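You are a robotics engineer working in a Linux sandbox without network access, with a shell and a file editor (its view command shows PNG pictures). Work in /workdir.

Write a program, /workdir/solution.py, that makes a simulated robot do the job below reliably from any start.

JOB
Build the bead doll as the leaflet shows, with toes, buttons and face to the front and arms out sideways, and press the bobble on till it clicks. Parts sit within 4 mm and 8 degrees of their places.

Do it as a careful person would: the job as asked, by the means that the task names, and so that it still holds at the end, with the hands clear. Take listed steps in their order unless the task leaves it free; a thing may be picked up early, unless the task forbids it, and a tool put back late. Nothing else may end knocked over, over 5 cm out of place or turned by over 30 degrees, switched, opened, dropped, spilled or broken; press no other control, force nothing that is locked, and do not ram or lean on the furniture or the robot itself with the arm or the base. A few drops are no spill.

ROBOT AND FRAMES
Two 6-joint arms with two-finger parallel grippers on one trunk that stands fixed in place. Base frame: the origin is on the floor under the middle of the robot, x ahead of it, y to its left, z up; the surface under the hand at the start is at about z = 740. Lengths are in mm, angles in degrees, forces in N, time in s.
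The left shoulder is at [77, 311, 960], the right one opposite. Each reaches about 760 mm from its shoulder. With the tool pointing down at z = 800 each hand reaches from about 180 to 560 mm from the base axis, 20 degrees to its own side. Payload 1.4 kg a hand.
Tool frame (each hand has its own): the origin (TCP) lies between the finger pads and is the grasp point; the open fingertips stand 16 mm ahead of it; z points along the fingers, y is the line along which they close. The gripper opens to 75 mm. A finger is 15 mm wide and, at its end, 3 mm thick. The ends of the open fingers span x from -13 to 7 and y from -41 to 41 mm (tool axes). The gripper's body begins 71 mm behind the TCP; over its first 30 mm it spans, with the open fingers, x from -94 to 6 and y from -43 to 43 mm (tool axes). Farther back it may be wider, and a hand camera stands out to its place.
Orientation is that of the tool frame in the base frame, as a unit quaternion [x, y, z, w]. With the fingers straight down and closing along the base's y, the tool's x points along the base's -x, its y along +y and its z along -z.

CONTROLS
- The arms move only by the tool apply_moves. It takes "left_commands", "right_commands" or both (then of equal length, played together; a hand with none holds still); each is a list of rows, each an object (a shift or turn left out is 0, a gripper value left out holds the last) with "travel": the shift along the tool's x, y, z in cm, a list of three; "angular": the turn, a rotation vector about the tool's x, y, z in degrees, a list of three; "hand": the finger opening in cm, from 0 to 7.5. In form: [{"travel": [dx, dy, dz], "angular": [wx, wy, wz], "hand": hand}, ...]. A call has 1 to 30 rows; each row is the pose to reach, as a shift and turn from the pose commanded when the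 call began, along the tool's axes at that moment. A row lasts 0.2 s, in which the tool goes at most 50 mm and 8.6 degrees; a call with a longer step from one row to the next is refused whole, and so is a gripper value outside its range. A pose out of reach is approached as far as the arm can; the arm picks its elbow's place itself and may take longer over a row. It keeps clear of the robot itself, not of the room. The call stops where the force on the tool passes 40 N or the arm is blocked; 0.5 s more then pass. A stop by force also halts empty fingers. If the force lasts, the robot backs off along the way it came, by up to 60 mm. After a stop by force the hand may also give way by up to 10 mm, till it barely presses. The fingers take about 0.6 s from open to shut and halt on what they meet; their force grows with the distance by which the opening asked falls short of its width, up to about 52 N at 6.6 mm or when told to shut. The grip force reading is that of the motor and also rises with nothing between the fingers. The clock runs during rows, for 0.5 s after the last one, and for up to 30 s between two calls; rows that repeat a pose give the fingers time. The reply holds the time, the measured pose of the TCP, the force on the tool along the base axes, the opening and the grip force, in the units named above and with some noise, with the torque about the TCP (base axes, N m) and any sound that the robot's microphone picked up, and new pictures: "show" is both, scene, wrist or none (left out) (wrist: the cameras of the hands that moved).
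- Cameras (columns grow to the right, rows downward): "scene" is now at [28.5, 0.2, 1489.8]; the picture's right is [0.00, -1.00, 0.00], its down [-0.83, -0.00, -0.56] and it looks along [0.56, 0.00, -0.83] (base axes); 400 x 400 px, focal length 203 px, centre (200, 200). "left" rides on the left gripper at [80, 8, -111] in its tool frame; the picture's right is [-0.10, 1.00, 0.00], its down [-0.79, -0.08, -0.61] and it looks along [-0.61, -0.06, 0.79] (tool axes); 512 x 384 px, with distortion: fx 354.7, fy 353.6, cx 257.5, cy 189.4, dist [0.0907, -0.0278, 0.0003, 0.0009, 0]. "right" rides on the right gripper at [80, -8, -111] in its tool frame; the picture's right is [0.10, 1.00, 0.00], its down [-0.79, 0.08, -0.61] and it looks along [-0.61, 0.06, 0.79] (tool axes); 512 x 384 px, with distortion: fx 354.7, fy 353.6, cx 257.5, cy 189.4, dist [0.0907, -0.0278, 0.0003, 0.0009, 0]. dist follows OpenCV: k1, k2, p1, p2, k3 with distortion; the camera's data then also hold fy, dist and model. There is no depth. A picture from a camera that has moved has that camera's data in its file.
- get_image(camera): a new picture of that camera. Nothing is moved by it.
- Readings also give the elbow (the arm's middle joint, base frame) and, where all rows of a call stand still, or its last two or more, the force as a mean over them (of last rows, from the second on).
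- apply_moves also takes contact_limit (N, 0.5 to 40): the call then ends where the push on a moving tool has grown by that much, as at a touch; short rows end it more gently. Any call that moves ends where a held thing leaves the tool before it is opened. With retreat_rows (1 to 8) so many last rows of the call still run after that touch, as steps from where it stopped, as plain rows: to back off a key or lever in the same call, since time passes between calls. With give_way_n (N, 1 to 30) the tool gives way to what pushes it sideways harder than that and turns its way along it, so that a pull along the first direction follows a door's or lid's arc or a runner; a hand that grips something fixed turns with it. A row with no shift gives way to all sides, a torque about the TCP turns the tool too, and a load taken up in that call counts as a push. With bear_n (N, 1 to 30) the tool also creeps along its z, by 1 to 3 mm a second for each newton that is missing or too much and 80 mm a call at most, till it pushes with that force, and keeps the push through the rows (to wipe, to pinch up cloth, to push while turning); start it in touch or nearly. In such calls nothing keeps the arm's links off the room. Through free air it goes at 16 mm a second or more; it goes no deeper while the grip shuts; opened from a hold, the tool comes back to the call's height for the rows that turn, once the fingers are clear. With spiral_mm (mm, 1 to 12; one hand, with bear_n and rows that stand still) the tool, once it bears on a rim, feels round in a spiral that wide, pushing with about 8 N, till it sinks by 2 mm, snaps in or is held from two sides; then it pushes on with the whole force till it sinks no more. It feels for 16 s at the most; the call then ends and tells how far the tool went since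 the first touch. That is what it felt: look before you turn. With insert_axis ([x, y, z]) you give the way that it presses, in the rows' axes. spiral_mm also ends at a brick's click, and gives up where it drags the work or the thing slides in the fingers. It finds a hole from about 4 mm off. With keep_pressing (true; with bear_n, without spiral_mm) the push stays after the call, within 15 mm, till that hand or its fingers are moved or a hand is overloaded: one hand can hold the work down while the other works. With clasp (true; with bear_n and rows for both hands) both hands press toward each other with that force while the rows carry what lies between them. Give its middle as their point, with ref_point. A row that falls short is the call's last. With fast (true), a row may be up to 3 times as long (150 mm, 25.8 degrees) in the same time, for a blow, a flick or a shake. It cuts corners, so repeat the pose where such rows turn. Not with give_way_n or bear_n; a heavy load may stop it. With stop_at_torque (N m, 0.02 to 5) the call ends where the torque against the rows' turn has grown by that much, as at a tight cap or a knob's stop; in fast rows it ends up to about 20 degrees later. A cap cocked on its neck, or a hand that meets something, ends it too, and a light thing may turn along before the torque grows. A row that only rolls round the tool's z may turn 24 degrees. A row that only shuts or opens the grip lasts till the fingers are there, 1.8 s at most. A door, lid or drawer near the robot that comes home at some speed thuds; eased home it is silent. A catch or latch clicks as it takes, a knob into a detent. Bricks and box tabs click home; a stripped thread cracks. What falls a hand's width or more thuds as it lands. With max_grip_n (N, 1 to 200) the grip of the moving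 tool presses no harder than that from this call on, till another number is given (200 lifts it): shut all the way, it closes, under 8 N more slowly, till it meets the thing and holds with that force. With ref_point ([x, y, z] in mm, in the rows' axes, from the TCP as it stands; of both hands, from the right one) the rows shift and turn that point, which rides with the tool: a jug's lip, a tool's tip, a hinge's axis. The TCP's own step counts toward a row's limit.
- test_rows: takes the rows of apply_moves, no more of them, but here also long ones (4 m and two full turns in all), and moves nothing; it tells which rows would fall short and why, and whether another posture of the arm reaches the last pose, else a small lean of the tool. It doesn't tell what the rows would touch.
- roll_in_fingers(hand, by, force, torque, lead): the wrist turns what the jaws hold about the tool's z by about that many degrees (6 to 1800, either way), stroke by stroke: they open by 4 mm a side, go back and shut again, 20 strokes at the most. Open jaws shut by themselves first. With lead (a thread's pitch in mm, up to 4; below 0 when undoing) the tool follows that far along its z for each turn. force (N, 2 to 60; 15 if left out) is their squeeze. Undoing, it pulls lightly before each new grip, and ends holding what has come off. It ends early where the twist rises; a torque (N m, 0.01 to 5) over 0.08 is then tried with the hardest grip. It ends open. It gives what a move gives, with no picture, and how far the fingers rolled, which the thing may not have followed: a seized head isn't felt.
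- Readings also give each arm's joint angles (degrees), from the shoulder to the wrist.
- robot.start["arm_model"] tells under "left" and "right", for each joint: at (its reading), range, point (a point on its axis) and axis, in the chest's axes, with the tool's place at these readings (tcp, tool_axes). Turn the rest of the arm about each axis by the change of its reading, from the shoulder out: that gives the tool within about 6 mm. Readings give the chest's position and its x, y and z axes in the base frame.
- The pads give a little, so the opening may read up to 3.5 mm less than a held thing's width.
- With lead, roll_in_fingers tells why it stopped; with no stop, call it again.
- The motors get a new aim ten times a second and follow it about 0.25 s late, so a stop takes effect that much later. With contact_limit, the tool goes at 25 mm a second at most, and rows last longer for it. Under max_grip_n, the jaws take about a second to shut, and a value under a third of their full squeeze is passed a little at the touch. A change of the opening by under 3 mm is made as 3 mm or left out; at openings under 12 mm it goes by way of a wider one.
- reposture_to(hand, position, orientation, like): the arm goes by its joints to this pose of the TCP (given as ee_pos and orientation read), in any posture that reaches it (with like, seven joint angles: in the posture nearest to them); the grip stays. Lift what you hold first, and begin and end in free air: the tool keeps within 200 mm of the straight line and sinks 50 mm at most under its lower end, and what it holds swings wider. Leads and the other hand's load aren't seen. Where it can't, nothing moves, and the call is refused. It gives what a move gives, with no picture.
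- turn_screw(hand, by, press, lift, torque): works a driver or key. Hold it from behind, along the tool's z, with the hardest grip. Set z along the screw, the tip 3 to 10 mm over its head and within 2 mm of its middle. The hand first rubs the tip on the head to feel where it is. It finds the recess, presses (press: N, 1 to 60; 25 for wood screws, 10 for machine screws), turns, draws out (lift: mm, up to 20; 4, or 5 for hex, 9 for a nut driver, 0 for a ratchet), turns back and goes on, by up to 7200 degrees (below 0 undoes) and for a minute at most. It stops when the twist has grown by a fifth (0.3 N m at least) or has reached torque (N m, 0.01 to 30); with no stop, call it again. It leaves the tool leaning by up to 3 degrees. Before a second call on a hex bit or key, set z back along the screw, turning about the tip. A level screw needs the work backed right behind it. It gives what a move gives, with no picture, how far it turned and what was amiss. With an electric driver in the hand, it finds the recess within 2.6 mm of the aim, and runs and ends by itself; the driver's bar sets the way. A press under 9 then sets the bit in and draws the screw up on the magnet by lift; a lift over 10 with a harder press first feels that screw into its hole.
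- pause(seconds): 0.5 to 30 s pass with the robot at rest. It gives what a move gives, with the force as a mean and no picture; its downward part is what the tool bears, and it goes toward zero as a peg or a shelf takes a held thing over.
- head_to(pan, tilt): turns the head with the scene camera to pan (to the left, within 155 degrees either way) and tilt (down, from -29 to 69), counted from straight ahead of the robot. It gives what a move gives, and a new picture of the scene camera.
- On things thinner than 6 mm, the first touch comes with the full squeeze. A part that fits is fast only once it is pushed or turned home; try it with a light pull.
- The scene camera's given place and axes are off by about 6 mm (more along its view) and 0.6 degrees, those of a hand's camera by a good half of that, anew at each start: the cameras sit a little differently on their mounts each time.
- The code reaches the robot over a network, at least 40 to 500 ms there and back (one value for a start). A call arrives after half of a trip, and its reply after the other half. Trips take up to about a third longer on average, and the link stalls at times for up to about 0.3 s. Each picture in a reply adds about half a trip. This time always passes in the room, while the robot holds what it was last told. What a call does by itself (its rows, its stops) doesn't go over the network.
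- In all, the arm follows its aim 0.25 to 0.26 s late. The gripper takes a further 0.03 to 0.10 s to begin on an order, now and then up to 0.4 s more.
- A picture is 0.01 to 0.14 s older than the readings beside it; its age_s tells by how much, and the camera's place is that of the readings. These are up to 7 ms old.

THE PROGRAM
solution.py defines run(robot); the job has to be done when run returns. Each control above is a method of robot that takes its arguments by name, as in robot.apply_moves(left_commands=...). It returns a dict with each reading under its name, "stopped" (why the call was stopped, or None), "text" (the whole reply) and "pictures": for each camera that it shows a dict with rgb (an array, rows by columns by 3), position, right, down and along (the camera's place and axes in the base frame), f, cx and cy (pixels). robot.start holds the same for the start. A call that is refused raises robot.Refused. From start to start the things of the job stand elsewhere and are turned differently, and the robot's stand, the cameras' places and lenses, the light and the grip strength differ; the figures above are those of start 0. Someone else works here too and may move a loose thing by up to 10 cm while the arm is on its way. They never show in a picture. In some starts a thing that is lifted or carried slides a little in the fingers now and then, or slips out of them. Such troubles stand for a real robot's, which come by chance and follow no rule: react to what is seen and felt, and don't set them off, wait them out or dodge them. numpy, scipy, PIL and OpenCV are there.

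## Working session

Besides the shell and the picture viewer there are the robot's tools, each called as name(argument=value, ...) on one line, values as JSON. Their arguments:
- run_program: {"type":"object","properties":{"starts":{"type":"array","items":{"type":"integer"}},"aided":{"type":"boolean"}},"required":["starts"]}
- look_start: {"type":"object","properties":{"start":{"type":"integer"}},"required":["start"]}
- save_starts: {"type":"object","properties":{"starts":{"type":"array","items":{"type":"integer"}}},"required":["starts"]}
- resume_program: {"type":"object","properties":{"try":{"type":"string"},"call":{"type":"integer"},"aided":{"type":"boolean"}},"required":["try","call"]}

Start 0 reads:
time_s: 0.0
left_ee_pos: [259.8, 465.9, 975.9]
left_orientation: [-0.004, 1.0, 0.002, -0.006]
left_force: [0.1, 0.0, 0.0]
left_wrist_torque: [0.0, 0.01, 0.04]
left_width: 75.0
left_finger_force: 0.0
left_joint angles: [-34.0, 5.5, 0.0, 99.9, 75.1, 90.5, -33.5]
left_elbow: [97.1, 325.1, 1223.0]
right_ee_pos: [247.7, -116.1, 1028.4]
right_orientation: [-0.006, 1.0, 0.0, 0.003]
right_force: [0.1, -0.7, 0.1]
right_wrist_torque: [-0.01, 0.01, 0.02]
right_width: 75.0
right_finger_force: 0.1
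right_joint angles: [38.6, 5.9, 0.0, 87.2, 86.6, 90.2, 37.9]
right_elbow: [97.0, -270.0, 1222.8]
chest position: [0.2, -0.0, 960.2]
chest axes: [[1.0, -0.0002, 0.0], [0.0002, 1.0, 0.0], [0.0, 0.0, 1.0]]
head pan, tilt: [0.2, 55.8]
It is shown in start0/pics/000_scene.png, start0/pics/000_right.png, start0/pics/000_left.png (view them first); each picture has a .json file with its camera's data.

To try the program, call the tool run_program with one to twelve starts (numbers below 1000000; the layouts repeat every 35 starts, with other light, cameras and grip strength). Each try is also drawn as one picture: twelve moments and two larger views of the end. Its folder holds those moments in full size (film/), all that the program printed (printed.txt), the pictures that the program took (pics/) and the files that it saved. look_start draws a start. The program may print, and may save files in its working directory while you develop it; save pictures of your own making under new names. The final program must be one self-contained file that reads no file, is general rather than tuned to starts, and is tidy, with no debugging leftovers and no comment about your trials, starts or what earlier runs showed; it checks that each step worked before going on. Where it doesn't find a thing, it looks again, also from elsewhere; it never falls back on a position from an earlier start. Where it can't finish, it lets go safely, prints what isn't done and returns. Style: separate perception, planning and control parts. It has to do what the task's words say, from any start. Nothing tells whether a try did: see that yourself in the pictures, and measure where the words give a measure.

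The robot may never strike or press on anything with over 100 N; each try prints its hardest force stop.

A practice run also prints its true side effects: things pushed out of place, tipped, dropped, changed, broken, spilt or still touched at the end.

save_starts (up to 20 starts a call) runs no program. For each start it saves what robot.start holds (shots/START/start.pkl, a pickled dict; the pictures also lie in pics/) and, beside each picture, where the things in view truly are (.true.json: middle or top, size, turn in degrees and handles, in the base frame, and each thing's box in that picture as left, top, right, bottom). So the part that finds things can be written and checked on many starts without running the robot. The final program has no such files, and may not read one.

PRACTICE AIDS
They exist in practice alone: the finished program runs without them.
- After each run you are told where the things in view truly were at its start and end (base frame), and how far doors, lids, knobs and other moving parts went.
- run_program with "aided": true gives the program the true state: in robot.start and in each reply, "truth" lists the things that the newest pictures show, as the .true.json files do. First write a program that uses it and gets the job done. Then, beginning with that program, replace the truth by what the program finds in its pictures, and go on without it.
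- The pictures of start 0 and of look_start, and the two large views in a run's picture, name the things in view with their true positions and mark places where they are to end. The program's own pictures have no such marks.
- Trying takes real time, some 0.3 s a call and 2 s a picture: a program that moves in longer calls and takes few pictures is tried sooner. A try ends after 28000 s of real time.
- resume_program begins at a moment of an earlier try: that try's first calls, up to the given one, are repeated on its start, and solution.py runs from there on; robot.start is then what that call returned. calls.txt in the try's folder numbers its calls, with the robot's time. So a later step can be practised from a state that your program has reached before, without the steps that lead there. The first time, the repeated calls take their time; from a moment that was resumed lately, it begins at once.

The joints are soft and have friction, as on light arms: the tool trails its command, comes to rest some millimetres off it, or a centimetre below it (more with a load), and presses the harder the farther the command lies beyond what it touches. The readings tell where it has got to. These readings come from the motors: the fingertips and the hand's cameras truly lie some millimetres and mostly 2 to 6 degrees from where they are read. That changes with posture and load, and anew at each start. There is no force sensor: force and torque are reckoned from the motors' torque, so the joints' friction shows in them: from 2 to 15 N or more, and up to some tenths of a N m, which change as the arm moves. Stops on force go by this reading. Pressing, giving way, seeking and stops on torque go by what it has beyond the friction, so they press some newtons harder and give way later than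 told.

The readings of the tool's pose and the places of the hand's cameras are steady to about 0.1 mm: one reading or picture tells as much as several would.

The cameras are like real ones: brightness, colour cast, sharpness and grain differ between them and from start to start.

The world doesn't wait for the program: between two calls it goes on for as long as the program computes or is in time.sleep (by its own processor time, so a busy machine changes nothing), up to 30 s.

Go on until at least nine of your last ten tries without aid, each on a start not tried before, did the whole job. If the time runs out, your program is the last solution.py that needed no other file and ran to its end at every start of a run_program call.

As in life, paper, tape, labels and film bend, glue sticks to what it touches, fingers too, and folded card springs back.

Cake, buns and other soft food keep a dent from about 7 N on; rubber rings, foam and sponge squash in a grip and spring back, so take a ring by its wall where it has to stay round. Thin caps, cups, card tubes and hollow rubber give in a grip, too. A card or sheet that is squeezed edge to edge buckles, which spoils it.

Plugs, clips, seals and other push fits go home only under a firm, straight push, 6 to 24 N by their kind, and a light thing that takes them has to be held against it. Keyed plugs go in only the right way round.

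```bash
cd /workdir; ls -laR . | head -50; cat start0/pics/*.json; nproc; free -g; python3 -c "import cv2, scipy, numpy; print(cv2.__version__, scipy.__version__, numpy.__version__)"; python3 --version
```

```text
.:
total 16
drwxr-xr-x  4 agent agent 4096 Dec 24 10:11 .
drwxr-xr-x 22 root  root  4096 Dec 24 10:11 ..
drwxr-xr-x  2 agent agent 4096 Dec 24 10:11 pics
drwxr-xr-x  3 agent agent 4096 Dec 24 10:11 start0

./pics:
total 8
drwxr-xr-x 2 agent agent 4096 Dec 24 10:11 .
drwxr-xr-x 4 agent agent 4096 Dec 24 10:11 ..

./start0:
total 12
drwxr-xr-x 3 agent agent 4096 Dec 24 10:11 .
drwxr-xr-x 4 agent agent 4096 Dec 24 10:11 ..
drwxr-xr-x 2 agent agent 4096 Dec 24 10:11 pics

./start0/pics:
total 792
drwxr-xr-x 2 agent agent   4096 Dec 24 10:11 .
drwxr-xr-x 3 agent agent   4096 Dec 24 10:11 ..
-rw-r--r-- 1 agent agent    275 Jan  1  1970 000_left.json
-rw-r--r-- 1 agent agent 248173 Jan  1  1970 000_left.png
-rw-r--r-- 1 agent agent    273 Jan  1  1970 000_right.json
-rw-r--r-- 1 agent agent 265880 Jan  1  1970 000_right.png
-rw-r--r-- 1 agent agent    190 Jan  1  1970 000_scene.json
-rw-r--r-- 1 agent agent 270567 Jan  1  1970 000_scene.png
{"position": [180.9, 472.3, 1088.6], "right": [0.0882, 0.9961, 0.0022], "down": [0.7957, -0.0718, 0.6014], "along": [0.5992, -0.0514, -0.7989], "f": 354.7, "cx": 257.5, "cy": 189.4, "fy": 353.6, "dist": [0.0907, -0.0278, 0.0003, 0.0009, 0], "model": "radial", "age_s": 0.017}{"position": [166.7, -125.4, 1138.8], "right": [-0.1102, 0.9939, 0.0002], "down": [0.7831, 0.0867, 0.6158], "along": [0.612, 0.068, -0.7879], "f": 354.7, "cx": 257.5, "cy": 189.4, "fy": 353.6, "dist": [0.0907, -0.0278, 0.0003, 0.0009, 0], "model": "radial", "age_s": 0.037}{"position": [28.5, 0.2, 1489.8], "right": [0.0025, -1.0, 0.0], "down": [-0.8274, -0.0021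, -0.5617], "along": [0.5616, 0.0014, -0.8274], "f": 203.4, "cx": 200.0, "cy": 200.0, "age_s": 0.023}2
               total        used        free      shared  buff/cache   available
Mem:               3           0           3           0           0           3
Swap:              0           0           0
4.12.0 1.16.1 2.3.5
Python 3.13.15
```

View /workdir/start0/pics/000_scene.png

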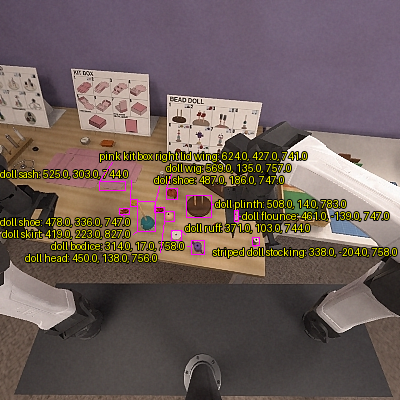

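View /workdir/start0/pics/000_right.png

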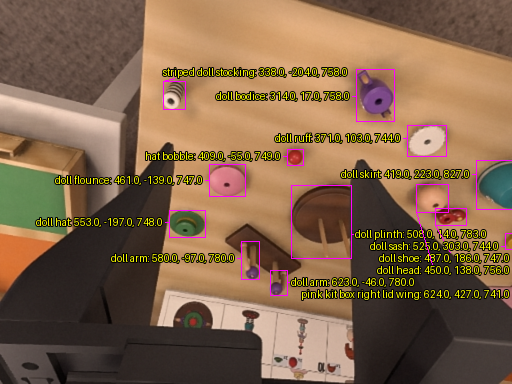

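View /workdir/start0/pics/000_left.png

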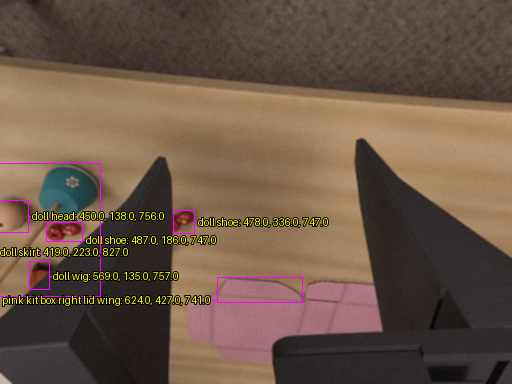

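save_starts(starts=[0,1,2,3,4,5,6,7,8,9,10,11,12,13,14,15,16,17,18,19])

```text
shots/0: start.pkl, pics/000_scene.true.json, pics/000_right.true.json, pics/000_left.true.json
shots/1: start.pkl, pics/000_scene.true.json, pics/000_right.true.json, pics/000_left.true.json
shots/2: start.pkl, pics/000_scene.true.json, pics/000_right.true.json, pics/000_left.true.json
shots/3: start.pkl, pics/000_scene.true.json, pics/000_right.true.json, pics/000_left.true.json
shots/4: start.pkl, pics/000_scene.true.json, pics/000_right.true.json, pics/000_left.true.json
shots/5: start.pkl, pics/000_scene.true.json, pics/000_right.true.json, pics/000_left.true.json
shots/6: start.pkl, pics/000_scene.true.json, pics/000_right.true.json, pics/000_left.true.json
shots/7: start.pkl, pics/000_scene.true.json, pics/000_right.true.json, pics/000_left.true.json
shots/8: start.pkl, pics/000_scene.true.json, pics/000_right.true.json, pics/000_left.true.json
shots/9: start.pkl, pics/000_scene.true.json, pics/000_right.true.json, pics/000_left.true.json
shots/10: start.pkl, pics/000_scene.true.json, pics/000_right.true.json, pics/000_left.true.json
shots/11: start.pkl, pics/000_scene.true.json, pics/000_right.true.json, pics/000_left.true.json
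shots/12: start.pkl, pics/000_scene.true.json, pics/000_right.true.json, pics/000_left.true.json
shots/13: start.pkl, pics/000_scene.true.json, pics/000_right.true.json, pics/000_left.true.json
shots/14: start.pkl, pics/000_scene.true.json, pics/000_right.true.json, pics/000_left.true.json
shots/15: start.pkl, pics/000_scene.true.json, pics/000_right.true.json, pics/000_left.true.json
shots/16: start.pkl, pics/000_scene.true.json, pics/000_right.true.json, pics/000_left.true.json
shots/17: start.pkl, pics/000_scene.true.json, pics/000_right.true.json, pics/000_left.true.json
shots/18: start.pkl, pics/000_scene.true.json, pics/000_right.true.json, pics/000_left.true.json
shots/19: start.pkl, pics/000_scene.true.json, pics/000_right.true.json, pics/000_left.true.json
```

look_start(start=1)

```text
time_s: 0.0
left_ee_pos: [300.1, 147.6, 979.2]
left_orientation: [0.004, 1.0, -0.003, 0.003]
left_force: [-0.1, 0.1, -0.1]
left_wrist_torque: [0.0, 0.01, 0.01]
left_width: 75.0
left_finger_force: 0.1
left_joint angles: [28.2, 10.6, 0.0, 93.1, 75.9, 89.9, 27.7]
left_elbow: [120.0, 268.1, 1220.1]
right_ee_pos: [311.8, -114.1, 979.9]
right_orientation: [-0.006, 1.0, 0.007, 0.0]
right_force: [-0.5, -0.1, 0.1]
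right_wrist_torque: [-0.02, 0.02, 0.02]
right_width: 75.0
right_finger_force: 0.1
right_joint angles: [31.9, 16.7, 0.0, 85.4, 77.5, 89.3, 31.2]
right_elbow: [140.8, -249.0, 1213.1]
chest position: [-0.1, -0.0, 960.0]
chest axes: [[1.0, -0.0002, 0.0], [0.0002, 1.0, 0.0], [0.0, 0.0, 1.0]]
head pan, tilt: [7.4, 58.5]
pictures: runs/002_start1/pics/000_scene.png, runs/002_start1/pics/000_right.png, runs/002_start1/pics/000_left.png
```

```bash
cd /workdir; for f in shots/0/pics/*.true.json; do echo $f; python3 -c "
import json,sys
d=json.load(open('$f'))
for t in (d if isinstance(d,list) else [d]): print(json.dumps(t))
"; done; python3 -c "
import pickle
d=pickle.load(open('shots/0/start.pkl','rb'))
for k,v in d.items():
    if k!='pictures': print(k, v)
print({k:{a:(b if a!='rgb' else b.shape) for a,b in v.items()} for k,v in d['pictures'].items()})
"
```

```text
shots/0/pics/000_left.true.json
{"time_s": 0.0, "things": [{"name": "doll plinth", "centre": [508.0, 14.0, 783.0], "size": [110.0, 110.0, 85.0], "yaw": -86.0, "tilt": 0, "foot_top_z": [740.0, 825.0]}, {"name": "doll shoe", "centre": [478.0, 336.0, 747.0], "size": [22.0, 41.0, 15.0], "yaw": -161.0, "tilt": 0, "foot_top_z": [740.0, 755.0], "box": [173, 210, 194, 233]}, {"name": "striped doll stocking", "centre": [338.0, -204.0, 758.0], "size": [19.0, 19.0, 36.0], "yaw": -163.0, "tilt": 0, "foot_top_z": [740.0, 776.0]}, {"name": "doll shoe", "centre": [487.0, 186.0, 747.0], "size": [22.0, 41.0, 15.0], "yaw": -176.0, "tilt": 0, "foot_top_z": [740.0, 755.0], "box": [46, 222, 82, 241]}, {"name": "doll skirt", "centre": [419.0, 223.0, 827.0], "size": [58.0, 58.0, 175.0], "yaw": -131.0, "tilt": 0, "foot_top_z": [740.0, 915.0], "box": [-10, 163, 100, 296]}, {"name": "doll flounce", "centre": [461.0, -139.0, 747.0], "size":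 [52.0, 52.0, 15.0], "yaw": 150.0, "tilt": 0, "foot_top_z": [740.0, 755.0]}, {"name": "doll sash", "centre": [525.0, 303.0, 744.0], "size": [30.0, 30.0, 9.0], "yaw": 126.0, "tilt": 0, "foot_top_z": [740.0, 749.0]}, {"name": "doll bodice", "centre": [314.0, 17.0, 758.0], "size": [63.0, 32.0, 36.0], "yaw": 44.0, "tilt": 0, "foot_top_z": [740.0, 776.0]}, {"name": "doll arm", "centre": [580.0, -97.0, 780.0], "size": [37.0, 20.0, 54.0], "yaw": -130.0, "tilt": 2, "foot_top_z": [753.0, 807.0]}, {"name": "doll arm", "centre": [623.0, -46.0, 780.0], "size": [37.0, 20.0, 54.0], "yaw": 50.0, "tilt": 1, "foot_top_z": [753.0, 807.0]}, {"name": "doll ruff", "centre": [371.0, 103.0, 744.0], "size": [43.0, 43.0, 8.0], "yaw": 137.0, "tilt": 0, "foot_top_z": [740.0, 748.0]}, {"name": "doll head", "centre": [450.0, 138.0, 756.0], "size": [40.0, 40.0, 33.0], "yaw": 136.0, "tilt": 0, "foot_top_z": [740.0, 773.0], "box": [-9, 200, 28, 232]}, {"name": "doll wig", "centre": [569.0, 135.0, 757.0], "size": [48.0, 47.0, 34.0], "yaw": -118.0, "tilt": 0, "foot_top_z": [740.0, 774.0], "box": [29, 261, 49, 289]}, {"name": "doll hat", "centre": [553.0, -197.0, 748.0], "size": [56.0, 56.0, 16.0], "yaw": -103.0, "tilt": 0, "foot_top_z": [740.0, 756.0]}, {"name": "hat bobble", "centre": [409.0, -55.0, 749.0], "size": [21.0, 21.0, 18.0], "yaw": -104.0, "tilt": 0, "foot_top_z": [740.0, 758.0]}, {"name": "pink kit box right lid wing", "centre": [624.0, 427.0, 741.0], "handles": [[610.0, 418.0, 741.0]], "moves": "turns", "axis": [0.16, 0.99, 0.0], "pivot": [642.0, 427.0, 741.0], "now": 0.0, "shut_open": [90.0, 0.0], "box": [217, 277, 302, 302]}]}
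shots/0/pics/000_right.true.json
{"time_s": 0.0, "things": [{"name": "doll plinth", "centre": [508.0, 14.0, 783.0], "size": [110.0, 110.0, 85.0], "yaw": -86.0, "tilt": 0, "foot_top_z": [740.0, 825.0], "box": [291, 185, 351, 258]}, {"name": "doll shoe", "centre": [478.0, 336.0, 747.0], "size": [22.0, 41.0, 15.0], "yaw": -161.0, "tilt": 0, "foot_top_z": [740.0, 755.0]}, {"name": "striped doll stocking", "centre": [338.0, -204.0, 758.0], "size": [19.0, 19.0, 36.0], "yaw": -163.0, "tilt": 0, "foot_top_z": [740.0, 776.0], "box": [163, 81, 185, 109]}, {"name": "doll shoe", "centre": [487.0, 186.0, 747.0], "size": [22.0, 41.0, 15.0], "yaw": -176.0, "tilt": 0, "foot_top_z": [740.0, 755.0], "box": [435, 208, 466, 225]}, {"name": "doll skirt", "centre": [419.0, 223.0, 827.0], "size": [58.0, 58.0, 175.0], "yaw": -131.0, "tilt": 0, "foot_top_z": [740.0, 915.0], "box": [476, 160, 525, 209]}, {"name": "doll flounce", "centre": [461.0, -139.0, 747.0], "size": [52.0, 52.0, 15.0], "yaw": 150.0, "tilt": 0, "foot_top_z": [740.0, 755.0], "box": [209, 164, 245, 196]}, {"name": "doll sash", "centre": [525.0, 303.0, 744.0], "size": [30.0, 30.0, 9.0], "yaw": 126.0, "tilt": 0, "foot_top_z": [740.0, 749.0], "box": [505, 233, 525, 249]}, {"name": "doll bodice", "centre": [314.0, 17.0, 758.0], "size": [63.0, 32.0, 36.0], "yaw": 44.0, "tilt": 0, "foot_top_z": [740.0, 776.0], "box": [356, 69, 394, 121]}, {"name": "doll arm", "centre": [580.0, -97.0, 780.0], "size": [37.0, 20.0, 54.0], "yaw": -130.0, "tilt": 2, "foot_top_z": [753.0, 807.0], "box": [241, 241, 259, 279]}, {"name": "doll arm", "centre": [623.0, -46.0, 780.0], "size": [37.0, 20.0, 54.0], "yaw": 50.0, "tilt": 1, "foot_top_z": [753.0, 807.0], "box": [270, 270, 287, 295]}, {"name": "doll ruff", "centre": [371.0, 103.0, 744.0], "size": [43.0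, 43.0, 8.0], "yaw": 137.0, "tilt": 0, "foot_top_z": [740.0, 748.0], "box": [407, 125, 446, 156]}, {"name": "doll head", "centre": [450.0, 138.0, 756.0], "size": [40.0, 40.0, 33.0], "yaw": 136.0, "tilt": 0, "foot_top_z": [740.0, 773.0], "box": [416, 184, 448, 212]}, {"name": "doll wig", "centre": [569.0, 135.0, 757.0], "size": [48.0, 47.0, 34.0], "yaw": -118.0, "tilt": 0, "foot_top_z": [740.0, 774.0]}, {"name": "doll hat", "centre": [553.0, -197.0, 748.0], "size": [56.0, 56.0, 16.0], "yaw": -103.0, "tilt": 0, "foot_top_z": [740.0, 756.0], "box": [169, 210, 205, 237]}, {"name": "hat bobble", "centre": [409.0, -55.0, 749.0], "size": [21.0, 21.0, 18.0], "yaw": -104.0, "tilt": 0, "foot_top_z": [740.0, 758.0], "box": [287, 149, 303, 165]}, {"name": "pink kit box right lid wing", "centre": [624.0, 427.0, 741.0], "handles": [[610.0, 418.0, 741.0]], "moves": "turns", "axis": [0.16, 0.99, 0.0], "pivot": [642.0, 427.0, 741.0], "now": 0.0, "shut_open": [90.0, 0.0], "box": [517, 281, 526, 288]}]}
shots/0/pics/000_scene.true.json
{"time_s": 0.0, "things": [{"name": "doll plinth", "centre": [508.0, 14.0, 783.0], "size": [110.0, 110.0, 85.0], "yaw": -86.0, "tilt": 0, "foot_top_z": [740.0, 825.0], "box": [186, 195, 211, 217]}, {"name": "doll shoe", "centre": [478.0, 336.0, 747.0], "size": [22.0, 41.0, 15.0], "yaw": -161.0, "tilt": 0, "foot_top_z": [740.0, 755.0], "box": [119, 208, 129, 214]}, {"name": "striped doll stocking", "centre": [338.0, -204.0, 758.0], "size": [19.0, 19.0, 36.0], "yaw": -163.0, "tilt": 0, "foot_top_z": [740.0, 776.0], "box": [252, 237, 259, 245]}, {"name": "doll shoe", "centre": [487.0, 186.0, 747.0], "size": [22.0, 41.0, 15.0], "yaw": -176.0, "tilt": 0, "foot_top_z": [740.0, 755.0], "box": [154, 207, 164, 212]}, {"name": "doll skirt", "centre": [419.0, 223.0, 827.0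], "size": [58.0, 58.0, 175.0], "yaw": -131.0, "tilt": 0, "foot_top_z": [740.0, 915.0], "box": [137, 201, 155, 231]}, {"name": "doll flounce", "centre": [461.0, -139.0, 747.0], "size": [52.0, 52.0, 15.0], "yaw": 150.0, "tilt": 0, "foot_top_z": [740.0, 755.0], "box": [234, 210, 238, 221]}, {"name": "doll sash", "centre": [525.0, 303.0, 744.0], "size": [30.0, 30.0, 9.0], "yaw": 126.0, "tilt": 0, "foot_top_z": [740.0, 749.0], "box": [130, 199, 137, 206]}, {"name": "doll bodice", "centre": [314.0, 17.0, 758.0], "size": [63.0, 32.0, 36.0], "yaw": 44.0, "tilt": 0, "foot_top_z": [740.0, 776.0], "box": [191, 240, 204, 254]}, {"name": "doll arm", "centre": [580.0, -97.0, 780.0], "size": [37.0, 20.0, 54.0], "yaw": -130.0, "tilt": 2, "foot_top_z": [753.0, 807.0]}, {"name": "doll arm", "centre": [623.0, -46.0, 780.0], "size": [37.0, 20.0, 54.0], "yaw": 50.0, "tilt": 1, "foot_top_z": [753.0, 807.0]}, {"name": "doll ruff", "centre": [371.0, 103.0, 744.0], "size": [43.0, 43.0, 8.0], "yaw": 137.0, "tilt": 0, "foot_top_z": [740.0, 748.0], "box": [171, 230, 181, 240]}, {"name": "doll head", "centre": [450.0, 138.0, 756.0], "size": [40.0, 40.0, 33.0], "yaw": 136.0, "tilt": 0, "foot_top_z": [740.0, 773.0], "box": [164, 211, 174, 221]}, {"name": "doll wig", "centre": [569.0, 135.0, 757.0], "size": [48.0, 47.0, 34.0], "yaw": -118.0, "tilt": 0, "foot_top_z": [740.0, 774.0], "box": [166, 188, 177, 199]}, {"name": "doll hat", "centre": [553.0, -197.0, 748.0], "size": [56.0, 56.0, 16.0], "yaw": -103.0, "tilt": 0, "foot_top_z": [740.0, 756.0]}, {"name": "hat bobble", "centre": [409.0, -55.0, 749.0], "size": [21.0, 21.0, 18.0], "yaw": -104.0, "tilt": 0, "foot_top_z": [740.0, 758.0]}, {"name": "pink kit box right lid wing", "centre": [624.0, 427.0, 741.0], "handles": [[610.0, 418.0, 741.0]], "moves":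 "turns", "axis": [0.16, 0.99, 0.0], "pivot": [642.0, 427.0, 741.0], "now": 0.0, "shut_open": [90.0, 0.0], "box": [99, 181, 125, 190]}]}
stopped None
text time_s: 0.0
left_ee_pos: [259.8, 465.9, 975.9]
left_orientation: [-0.004, 1.0, 0.002, -0.006]
left_force: [0.1, 0.0, 0.0]
left_wrist_torque: [0.0, 0.01, 0.04]
left_width: 75.0
left_finger_force: 0.0
left_joint angles: [-34.0, 5.5, 0.0, 99.9, 75.1, 90.5, -33.5]
left_elbow: [97.1, 325.1, 1223.0]
right_ee_pos: [247.7, -116.1, 1028.4]
right_orientation: [-0.006, 1.0, 0.0, 0.003]
right_force: [0.1, -0.7, 0.1]
right_wrist_torque: [-0.01, 0.01, 0.02]
right_width: 75.0
right_finger_force: 0.1
right_joint angles: [38.6, 5.9, 0.0, 87.2, 86.6, 90.2, 37.9]
right_elbow: [97.0, -270.0, 1222.8]
chest position: [0.2, -0.0, 960.2]
chest axes: [[1.0, -0.0002, 0.0], [0.0002, 1.0, 0.0], [0.0, 0.0, 1.0]]
head pan, tilt: [0.2, 55.8]
time_s 0.0
left_ee_pos [259.8, 465.9, 975.9]
left_orientation [-0.004, 1.0, 0.002, -0.006]
left_force [0.1, 0.0, 0.0]
left_wrist_torque [0.0, 0.01, 0.04]
left_width 75.0
left_finger_force 0.0
left_joint angles [-34.0, 5.5, 0.0, 99.9, 75.1, 90.5, -33.5]
left_elbow [97.1, 325.1, 1223.0]
right_ee_pos [247.7, -116.1, 1028.4]
right_orientation [-0.006, 1.0, 0.0, 0.003]
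right_force [0.1, -0.7, 0.1]
right_wrist_torque [-0.01, 0.01, 0.02]
right_width 75.0
right_finger_force 0.1
right_joint angles [38.6, 5.9, 0.0, 87.2, 86.6, 90.2, 37.9]
right_elbow [97.0, -270.0, 1222.8]
chest position [0.2, -0.0, 960.2]
chest axes [[1.0, -0.0002, 0.0], [0.0002, 1.0, 0.0], [0.0, 0.0, 1.0]]
head pan, tilt [0.2, 55.8]
arm_model {'left': {'at': [-33.99, 5.45, 0.0, 99.92, 75.11, 90.54, -33.5], 'range': [[-148.0, 173.0], [-88.0, 118.0], [0.0, 0.0], [2.0, 175.0], [-88.0, 88.0], [2.0, 178.0], [-118.0, 118.0]], 'point': [[60.0, 300.0, -40.9], [76.6, 311.2, 0.0], [76.6, 311.2, 0.0], [97.4, 325.2, 262.8], [306.5, 466.1, 255.7], [338.7, 487.9, 181.4], [305.5, 465.9, 146.4]], 'axis': [[0.0, 0.0, -1.0], [-0.559, 0.8292, 0.0], [0.0, 0.0, 0.0], [-0.559, 0.8292, 0.0], [-0.559, 0.8292, 0.0], [0.8292, 0.559, -0.0084], [0.0122, -0.0031, 0.9999]], 'slides': [False, False, False, False, False, False, False], 'tcp': [259.9, 465.9, 16.0], 'tool_axes': [[-0.9999, -0.0085, 0.0122], [-0.0085, 1.0, 0.0032], [-0.0122, 0.0031, -0.9999]]}, 'right': {'at': [38.62, 5.94, 0.0, 87.21, 86.59, 90.18, 37.92], 'range': [[-148.0, 173.0], [-88.0, 118.0], [0.0, 0.0], [2.0, 175.0], [-88.0, 88.0], [2.0, 178.0], [-118.0, 118.0]], 'point': [[60.0, -300.0, -40.9], [75.6, -287.5, 0.0], [75.6, -287.5, 0.0], [96.9, -270.5, 262.6], [290.7, -115.7, 309.0], [321.8, -90.9, 235.2], [291.1, -115.5, 199.7]], 'axis': [[0.0, 0.0, 1.0], [-0.6241, 0.7813, 0.0], [0.0, 0.0, 0.0], [-0.6241, 0.7813, 0.0], [-0.6241, 0.7813, 0.0], [-0.7813, -0.6241, -0.0046], [0.0055, 0.0005, -1.0]], 'slides': [False, False, False, False, False, False, False], 'tcp': [247.9, -116.0, 68.5], 'tool_axes': [[-0.9999, -0.0122, -0.0055], [-0.0122, 0.9999, 0.0004], [0.0055, 0.0005, -1.0]]}}
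{'scene': {'position': array([2.8500e+01, 2.0000e-01, 1.4898e+03]), 'right': array([ 0.0025, -1.    ,  0.    ]), 'down': array([-0.8274, -0.0021, -0.5617]), 'along': array([ 0.5616,  0.0014, -0.8274]), 'f': 203.4, 'cx': 200.0, 'cy': 200.0, 'age_s': 0.023, 'rgb': (400, 400, 3)}, 'right': {'position': array([ 166.7, -125.4, 1138.8]), 'right': array([-1.102e-01,  9.939e-01,  2.000e-04]), 'down': array([0.7831, 0.0867, 0.6158]), 'along': array([ 0.612 ,  0.068 , -0.7879]), 'f': 354.7, 'cx': 257.5, 'cy': 189.4, 'fy': 353.6, 'dist': array([ 0.0907, -0.0278,  0.0003,  0.0009,  0.    ]), 'model': 'radial', 'age_s': 0.037, 'rgb': (384, 512, 3)}, 'left': {'position': array([ 180.9,  472.3, 1088.6]), 'right': array([0.0882, 0.9961, 0.0022]), 'down': array([ 0.7957, -0.0718,  0.6014]), 'along': array([ 0.5992, -0.0514, -0.7989]), 'f': 354.7, 'cx': 257.5, 'cy': 189.4, 'fy': 353.6, 'dist': array([ 0.0907, -0.0278,  0.0003,  0.0009,  0.    ]), 'model': 'radial', 'age_s': 0.017, 'rgb': (384, 512, 3)}}
```

save_starts(starts=[20,21,22,23,24,25,26,27,28,29,30,31,32,33,34])

```text
shots/20: start.pkl, pics/000_scene.true.json, pics/000_right.true.json, pics/000_left.true.json
shots/21: start.pkl, pics/000_scene.true.json, pics/000_right.true.json, pics/000_left.true.json
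shots/22: start.pkl, pics/000_scene.true.json, pics/000_right.true.json, pics/000_left.true.json
shots/23: start.pkl, pics/000_scene.true.json, pics/000_right.true.json, pics/000_left.true.json
shots/24: start.pkl, pics/000_scene.true.json, pics/000_right.true.json, pics/000_left.true.json
shots/25: start.pkl, pics/000_scene.true.json, pics/000_right.true.json, pics/000_left.true.json
shots/26: start.pkl, pics/000_scene.true.json, pics/000_right.true.json, pics/000_left.true.json
shots/27: start.pkl, pics/000_scene.true.json, pics/000_right.true.json, pics/000_left.true.json
shots/28: start.pkl, pics/000_scene.true.json, pics/000_right.true.json, pics/000_left.true.json
shots/29: start.pkl, pics/000_scene.true.json, pics/000_right.true.json, pics/000_left.true.json
shots/30: start.pkl, pics/000_scene.true.json, pics/000_right.true.json, pics/000_left.true.json
shots/31: start.pkl, pics/000_scene.true.json, pics/000_right.true.json, pics/000_left.true.json
shots/32: start.pkl, pics/000_scene.true.json, pics/000_right.true.json, pics/000_left.true.json
shots/33: start.pkl, pics/000_scene.true.json, pics/000_right.true.json, pics/000_left.true.json
shots/34: start.pkl, pics/000_scene.true.json, pics/000_right.true.json, pics/000_left.true.json
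```

```bash
cd /workdir; mkdir -p w; cat > w/lay.py <<'E'
import json,pickle,numpy as np
from PIL import Image
for s in range(35):
    d=json.load(open(f'shots/{s}/pics/000_scene.true.json'))
    st=pickle.load(open(f'shots/{s}/start.pkl','rb'))
    print(s, ' '.join(f"{t['name'].replace('doll ','').replace('striped ','')[:6]}({t['centre'][0]:.0f},{t['centre'][1]:.0f},{t.get('foot_top_z',[0])[0]:.0f};{t.get('yaw',0):.0f})" for t in d['things']))
ims=[Image.open(f'shots/{s}/pics/000_scene.png') for s in range(35)]
for k in range(3):
    W=Image.new('RGB',(1600,1200))
    for i,im in enumerate(ims[k*12:k*12+12]): W.paste(im,(i%4*400,i//4*400))
    W.save(f'w/scenes{k}.png')
E
python3 w/lay.py
```

```text
0 plinth(508,14,740;-86) shoe(478,336,740;-161) stocki(338,-204,740;-163) shoe(487,186,740;-176) skirt(419,223,740;-131) flounc(461,-139,740;150) sash(525,303,740;126) bodice(314,17,740;44) arm(580,-97,753;-130) arm(623,-46,753;50) ruff(371,103,740;137) head(450,138,740;136) wig(569,135,740;-118) hat(553,-197,740;-103) hat bo(409,-55,740;-104) pink k(624,427,0;0)
1 plinth(504,31,740;-101) shoe(313,-101,740;-42) stocki(269,-127,740;-121) shoe(376,-37,740;-99) stocki(411,95,740;-59) skirt(570,158,740;20) flounc(549,-112,740;-99) sash(360,63,740;-166) bodice(400,-208,740;-180) arm(554,-109,746;-32) arm(653,1,753;92) ruff(355,148,740;58) head(422,192,740;-77) wig(456,347,740;15) hat(425,-115,740;45) hat bo(356,-125,740;129)
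2 plinth(393,132,740;-52) shoe(260,210,740;96) stocki(404,18,740;-176) shoe(315,8,740;-67) stocki(285,-63,740;108) skirt(349,289,740;76) flounc(516,67,740;-88) sash(411,394,740;23) bodice(323,-121,740;-153) arm(591,154,753;-20) arm(528,177,753;160) ruff(336,382,740;-133) head(238,98,740;25) wig(185,253,740;79) hat(451,-134,740;-143) hat bo(388,-47,740;148)
3 plinth(516,79,740;-100) shoe(627,149,740;-98) stocki(607,206,740;-151) shoe(373,51,740;-161) stocki(311,202,740;77) skirt(683,222,740;-159) flounc(311,-88,740;-122) sash(540,255,740;93) bodice(290,24,740;52) arm(634,-80,753;-74) arm(615,-16,753;106) ruff(460,206,740;-70) head(322,106,740;61) wig(511,368,740;125) hat(445,-114,740;-126) hat bo(429,-40,740;35)
4 plinth(513,76,740;-54) shoe(258,67,740;79) stocki(364,-66,740;173) shoe(449,-95,740;22) stocki(319,65,740;142) skirt(352,316,740;-152) flounc(617,9,740;-54) sash(324,228,740;-156) bodice(489,-226,740;85) arm(604,171,753;-29) arm(546,203,753;151) ruff(356,155,740;-126) head(374,-11,740;4) wig(477,303,740;-69) hat(602,-78,740;-10) hat bo(598,-143,740;166)
5 plinth(513,-40,740;-57) shoe(346,-48,740;10) stocki(395,-3,740;-91) shoe(368,-131,740;14) stocki(485,198,740;161) skirt(430,110,740;89) flounc(459,-194,740;-163) sash(363,111,740;1) bodice(291,-15,740;-86) arm(652,19,753;-52) arm(610,71,753;128) ruff(252,67,740;26) head(454,-273,740;-90) wig(419,190,740;-123) hat(598,-187,740;-168) hat bo(504,-261,740;127)
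6 plinth(463,126,740;-54) shoe(253,55,740;156) stocki(356,161,740;-138) shoe(355,46,740;-178) stocki(354,117,740;-163) skirt(463,325,740;178) flounc(564,-45,740;52) sash(377,242,740;43) bodice(381,-116,740;101) arm(635,157,753;-29) arm(576,190,753;151) ruff(239,258,740;-180) head(204,114,740;-88) wig(390,332,740;-82) hat(470,-140,740;123) hat bo(432,-23,740;-158)
7 plinth(463,126,740;-54) shoe(307,-22,740;64) stocki(353,-112,740;-52) shoe(398,-56,740;49) stocki(349,263,740;-64) skirt(454,255,740;-13) flounc(510,-26,740;-48) sash(332,135,740;-102) bodice(426,12,740;5) arm(501,-11,729;-67) arm(559,219,753;119) ruff(193,178,740;-71) head(425,344,740;-68) wig(334,67,740;-15) hat(613,19,740;-26) hat bo(501,-114,740;97)
8 plinth(510,54,740;-44) shoe(471,-211,740;63) stocki(271,104,740;-68) shoe(324,-40,740;-78) stocki(472,-161,740;55) skirt(324,289,740;-144) flounc(333,103,740;-172) sash(436,175,740;-57) bodice(402,-72,740;-24) arm(649,82,753;-46) arm(603,130,753;134) ruff(496,381,740;-1) head(543,-72,740;21) wig(502,296,740;-81) hat(655,-24,740;-64) hat bo(520,-174,740;3)
9 plinth(463,26,740;-56) shoe(236,71,740;13) stocki(585,-117,740;-108) shoe(323,46,740;66) stocki(264,-59,740;140) skirt(445,157,740;-78) flounc(510,-119,740;-75) sash(495,269,740;-89) bodice(405,-206,740;106) arm(561,-50,729;-106) arm(563,114,753;125) ruff(324,174,740;-156) head(337,-76,740;73) wig(392,261,740;-69) hat(444,-296,740;45) hat bo(514,-234,740;120)
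10 plinth(463,26,740;-54) shoe(370,-127,740;120) stocki(444,-239,740;98) shoe(266,-81,740;-19) stocki(399,-187,740;91) skirt(394,266,740;-2) flounc(325,103,740;-117) sash(209,-3,740;-29) bodice(471,-173,740;-144) arm(578,50,753;-72) arm(557,114,753;108) ruff(244,101,740;54) head(307,3,740;-37) wig(237,174,740;88) hat(602,-77,740;-71) hat bo(558,-198,740;-45)
11 plinth(504,-7,740;-98) shoe(376,146,740;-179) stocki(401,-57,740;-106) shoe(347,75,740;180) stocki(349,-42,740;8) skirt(613,233,740;-155) flounc(523,-143,740;-100) sash(520,302,740;53) bodice(373,-111,740;109) arm(659,-56,753;-80) arm(647,10,753;100) ruff(429,104,740;-14) head(428,216,740;136) wig(536,170,740;-112) hat(452,-227,740;-116) hat bo(325,-156,740;-149)
12 plinth(411,115,740;-68) shoe(375,-39,740;-82) stocki(299,-71,740;106) shoe(388,-178,740;-94) stocki(360,-109,740;126) skirt(265,157,740;135) flounc(526,61,740;-64) sash(272,68,740;-12) bodice(419,-112,740;79) arm(579,163,753;-24) arm(518,190,753;156) ruff(230,254,740;53) head(445,-23,740;4) wig(294,340,740;-101) hat(545,-21,740;-64) hat bo(472,-107,740;-8)
13 plinth(462,66,740;-49) shoe(580,-15,740;174) stocki(565,-122,740;-172) shoe(328,-74,740;-103) stocki(319,143,740;-112) skirt(395,205,740;-5) flounc(508,-60,740;-109) sash(223,190,740;-159) bodice(433,-182,740;112) arm(543,155,753;-78) arm(529,221,753;102) ruff(332,82,740;-110) head(334,5,740;72) wig(425,303,740;-151) hat(409,-93,740;151) hat bo(508,-135,740;169)
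14 plinth(501,29,740;-102) shoe(453,255,740;109) stocki(441,-115,740;-107) shoe(311,-5,740;-124) skirt(644,131,740;-52) flounc(301,-95,740;39) sash(323,128,740;-20) bodice(412,117,740;80) arm(609,-109,753;-117) arm(639,-49,753;63) ruff(541,250,740;-143) head(475,188,740;89) wig(611,291,740;174) hat(530,-194,740;-114) hat bo(342,-171,740;-78) arm re(624,-79,740;-117)
15 plinth(422,118,740;-83) shoe(203,369,740;-29) stocki(355,242,740;-95) shoe(283,110,740;-16) stocki(404,238,740;61) skirt(204,96,740;35) flounc(527,52,740;-64) sash(294,231,740;-117) bodice(337,-73,740;119) arm(557,154,753;-55) arm(518,209,753;125) ruff(214,276,740;37) head(406,-122,740;-10) wig(348,350,740;171) hat(526,-45,740;108) hat bo(331,34,740;13)
16 plinth(413,126,740;-54) shoe(431,17,740;-99) stocki(305,195,740;84) shoe(428,-147,740;-145) skirt(412,297,740;62) flounc(356,-98,740;0) bodice(487,-94,740;81) arm(566,119,753;-52) arm(525,172,753;127) head(301,119,740;-54) wig(384,421,740;162) hat(565,-3,740;-45) hat bo(297,-52,740;83) arm re(546,146,740;-53) pink k(313,475,0;0) bead l(679,319,740;-54)
17 plinth(508,94,740;-107) shoe(718,278,740;-164) shoe(447,206,740;-97) stocki(337,100,740;60) skirt(622,294,740;121) flounc(475,-64,740;113) sash(545,250,740;-25) bodice(435,-149,740;-10) arm(615,8,753;-110) arm(638,71,753;70) ruff(466,298,740;47) head(325,219,740;-39) wig(389,257,740;-65) hat(352,-86,740;-122) hat bo(296,-122,740;-34) arm re(626,39,740;-110)
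18 plinth(441,108,740;-60) shoe(429,-55,740;-41) stocki(387,-132,740;44) shoe(302,124,740;50) stocki(380,240,740;-42) skirt(465,265,740;-38) flounc(287,193,740;171) sash(229,102,740;-76) bodice(500,-56,740;103) arm(589,113,753;-72) arm(569,177,753;108) ruff(475,384,740;73) head(353,-57,740;97) wig(315,369,740;98) hat(615,14,740;-24) hat bo(531,-127,740;-100)
19 plinth(463,26,740;-54) shoe(380,-197,740;178) stocki(436,-287,740;42) shoe(334,66,740;155) stocki(340,285,740;121) skirt(298,161,740;-14) flounc(566,-86,740;-51) sash(405,311,740;167) bodice(447,-194,740;109) arm(558,112,753;-39) arm(505,154,753;141) ruff(239,25,740;174) head(347,-87,740;-97) wig(399,177,740;78) hat(563,-181,740;136) hat bo(329,-12,740;-66)
20 plinth(458,32,740;-68) shoe(344,86,740;-60) stocki(335,-9,740;97) shoe(400,-219,740;-107) stocki(337,290,740;163) skirt(446,163,740;-52) flounc(379,-148,740;49) sash(228,103,740;15) bodice(516,-108,740;-79) arm(590,5,729;72) arm(559,173,753;115) ruff(319,209,740;-37) head(242,179,740;166) wig(404,330,740;-118) hat(595,-76,740;-52) hat bo(539,-178,740;-73)
21 plinth(444,81,740;-62) shoe(303,296,740;-150) stocki(332,32,740;-10) shoe(353,-129,740;-128) stocki(308,96,740;-53) skirt(476,343,740;169) flounc(465,-152,740;-84) sash(324,203,740;-64) bodice(401,-58,740;49) arm(537,185,753;-19) ruff(264,36,740;-95) head(317,-53,740;170) wig(223,110,740;83) hat(574,-106,740;169) hat bo(575,2,740;59) arm re(505,196,740;-19)
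22 plinth(455,59,740;-72) shoe(365,-159,740;-140) stocki(444,198,740;2) shoe(468,-55,740;-168) stocki(266,152,740;-50) skirt(457,333,740;-179) flounc(567,9,740;-54) sash(323,57,740;-82) bodice(438,-227,740;-137) arm(588,125,753;-54) arm(548,179,753;126) ruff(338,230,740;96) head(371,-78,740;178) wig(310,328,740;51) hat(604,-64,740;-50) hat bo(474,-127,740;-4)
23 plinth(430,-6,740;165) shoe(503,79,740;-175) stocki(290,-190,740;171) shoe(491,221,740;-127) stocki(401,144,740;2) skirt(374,288,740;-86) flounc(549,-112,740;-99) sash(372,92,740;42) bodice(303,-100,740;-84) arm(626,19,753;-98) arm(635,85,753;82) ruff(634,232,740;118) head(316,58,740;93) wig(553,171,740;30) hat(471,-176,740;-99) hat bo(371,-144,740;15)
24 plinth(462,74,740;-49) shoe(251,243,740;159) stocki(313,37,740;0) shoe(334,-16,740;-102) stocki(388,-120,740;-176) skirt(416,236,740;-2) flounc(329,124,740;6) sash(221,48,740;-153) bodice(403,-181,740;-61) arm(593,91,753;-72) arm(572,155,753;108) ruff(320,303,740;58) head(194,130,740;-90) wig(428,347,740;37) hat(572,-127,740;110) hat bo(498,-194,740;48)
25 plinth(536,96,740;-60) shoe(716,272,740;34) stocki(367,80,740;128) shoe(420,-67,740;-38) skirt(635,194,740;-117) flounc(461,201,740;23) sash(426,140,740;140) bodice(511,-149,740;144) arm(688,18,753;-104) arm(705,83,753;75) ruff(454,309,740;-67) head(452,-1,740;-97) wig(562,245,740;34) hat(567,-65,740;67) hat bo(325,-122,740;-119)
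26 plinth(463,76,740;-54) shoe(299,31,740;-72) stocki(371,-29,740;-107) shoe(266,-29,740;122) stocki(330,-33,740;172) skirt(444,227,740;-44) flounc(567,9,740;-54) sash(338,128,740;104) bodice(511,-184,740;29) arm(588,125,753;-54) arm(548,179,753;126) ruff(377,316,740;-58) head(428,-165,740;92) wig(453,-50,740;176) hat(650,-21,740;-43) hat bo(336,-97,740;105)
27 plinth(463,76,740;-54) shoe(464,244,740;-175) stocki(426,-182,740;-99) shoe(343,71,740;-113) stocki(291,168,740;39) skirt(413,339,740;60) flounc(504,-114,740;-78) sash(322,247,740;77) bodice(255,57,740;153) arm(602,81,753;-60) arm(568,139,753;120) ruff(346,179,740;-172) head(393,-51,740;-80) wig(251,240,740;140) hat(633,-15,740;-70) hat bo(447,-48,740;64)
28 plinth(484,85,740;-39) stocki(535,-9,740;-65) shoe(417,-39,740;91) stocki(274,-166,740;-17) skirt(370,160,740;129) flounc(378,-217,740;-116) sash(444,204,740;-149) bodice(374,-107,740;-107) arm(596,-88,753;-135) arm(643,-41,753;45) ruff(310,-49,740;78) head(635,84,740;-142) wig(609,171,740;80) hat(558,-193,740;-114) hat bo(483,-59,740;146) arm re(620,-64,740;-135)
29 plinth(482,-6,740;-75) shoe(451,261,740;106) stocki(375,68,740;-117) shoe(334,-105,740;116) stocki(264,61,740;63) skirt(495,159,740;-50) flounc(569,-119,740;-82) sash(424,-170,740;-53) bodice(629,-201,740;4) arm(694,-6,753;-25) arm(633,22,753;155) ruff(208,130,740;120) head(494,-135,740;24) wig(525,268,740;-31) hat(474,-278,740;11) hat bo(546,-208,740;25)
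30 plinth(477,17,740;-79) shoe(501,-118,740;-6) stocki(446,-218,740;159) shoe(433,-86,740;-133) stocki(390,-165,740;69) skirt(426,169,740;-143) flounc(285,-28,740;63) sash(367,55,740;-77) bodice(613,-206,740;-61) arm(643,19,753;-72) arm(622,83,753;108) ruff(445,298,740;45) head(517,188,740;-60) wig(528,305,740;-50) hat(609,-82,740;-32) hat bo(522,-173,740;-114)
31 plinth(459,75,740;-55) shoe(395,340,740;83) stocki(249,39,740;-31) shoe(432,-76,740;-49) stocki(268,-32,740;-105) skirt(272,132,740;-157) flounc(567,9,740;-54) sash(253,224,740;142) bodice(380,-182,740;-177) arm(570,-22,729;-51) arm(471,210,753;146) ruff(335,336,740;-174) head(327,-6,740;-53) wig(320,245,740;171) hat(577,-92,740;-159) hat bo(468,-134,740;150)
32 plinth(446,164,740;-53) shoe(389,284,740;102) stocki(261,36,740;-129) shoe(331,72,740;8) stocki(449,302,740;40) skirt(182,271,740;72) flounc(536,21,740;-30) sash(439,373,740;-95) bodice(374,-134,740;-167) arm(601,159,753;-43) arm(552,205,753;137) ruff(367,370,740;-116) head(321,140,740;-43) wig(216,179,740;63) hat(234,102,740;179) hat bo(518,-102,740;180)
33 plinth(363,176,740;-54) shoe(294,-82,740;9) shoe(205,66,740;43) skirt(176,360,740;2) flounc(467,109,740;-54) bodice(419,21,740;-141) arm(470,118,746;-6) arm(451,292,753;111) ruff(198,190,740;-99) head(338,28,740;56) wig(314,336,740;-92) hat(552,83,740;-55) hat bo(278,3,740;136) arm re(463,260,740;-69) bead l(629,369,740;-54) pink k(264,525,0;0)
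34 plinth(477,71,740;-90) shoe(450,246,740;-50) stocki(407,-11,740;-176) shoe(308,-18,740;-101) skirt(366,228,740;31) flounc(549,-41,740;-99) sash(687,313,740;158) bodice(438,-147,740;-18) arm(648,46,753;-109) ruff(628,188,740;34) head(344,39,740;50) wig(558,226,740;-4) hat(311,-129,740;-64) hat bo(451,-74,740;-27) fabric(593,-369,740;-99) pink k(624,497,0;0)
```

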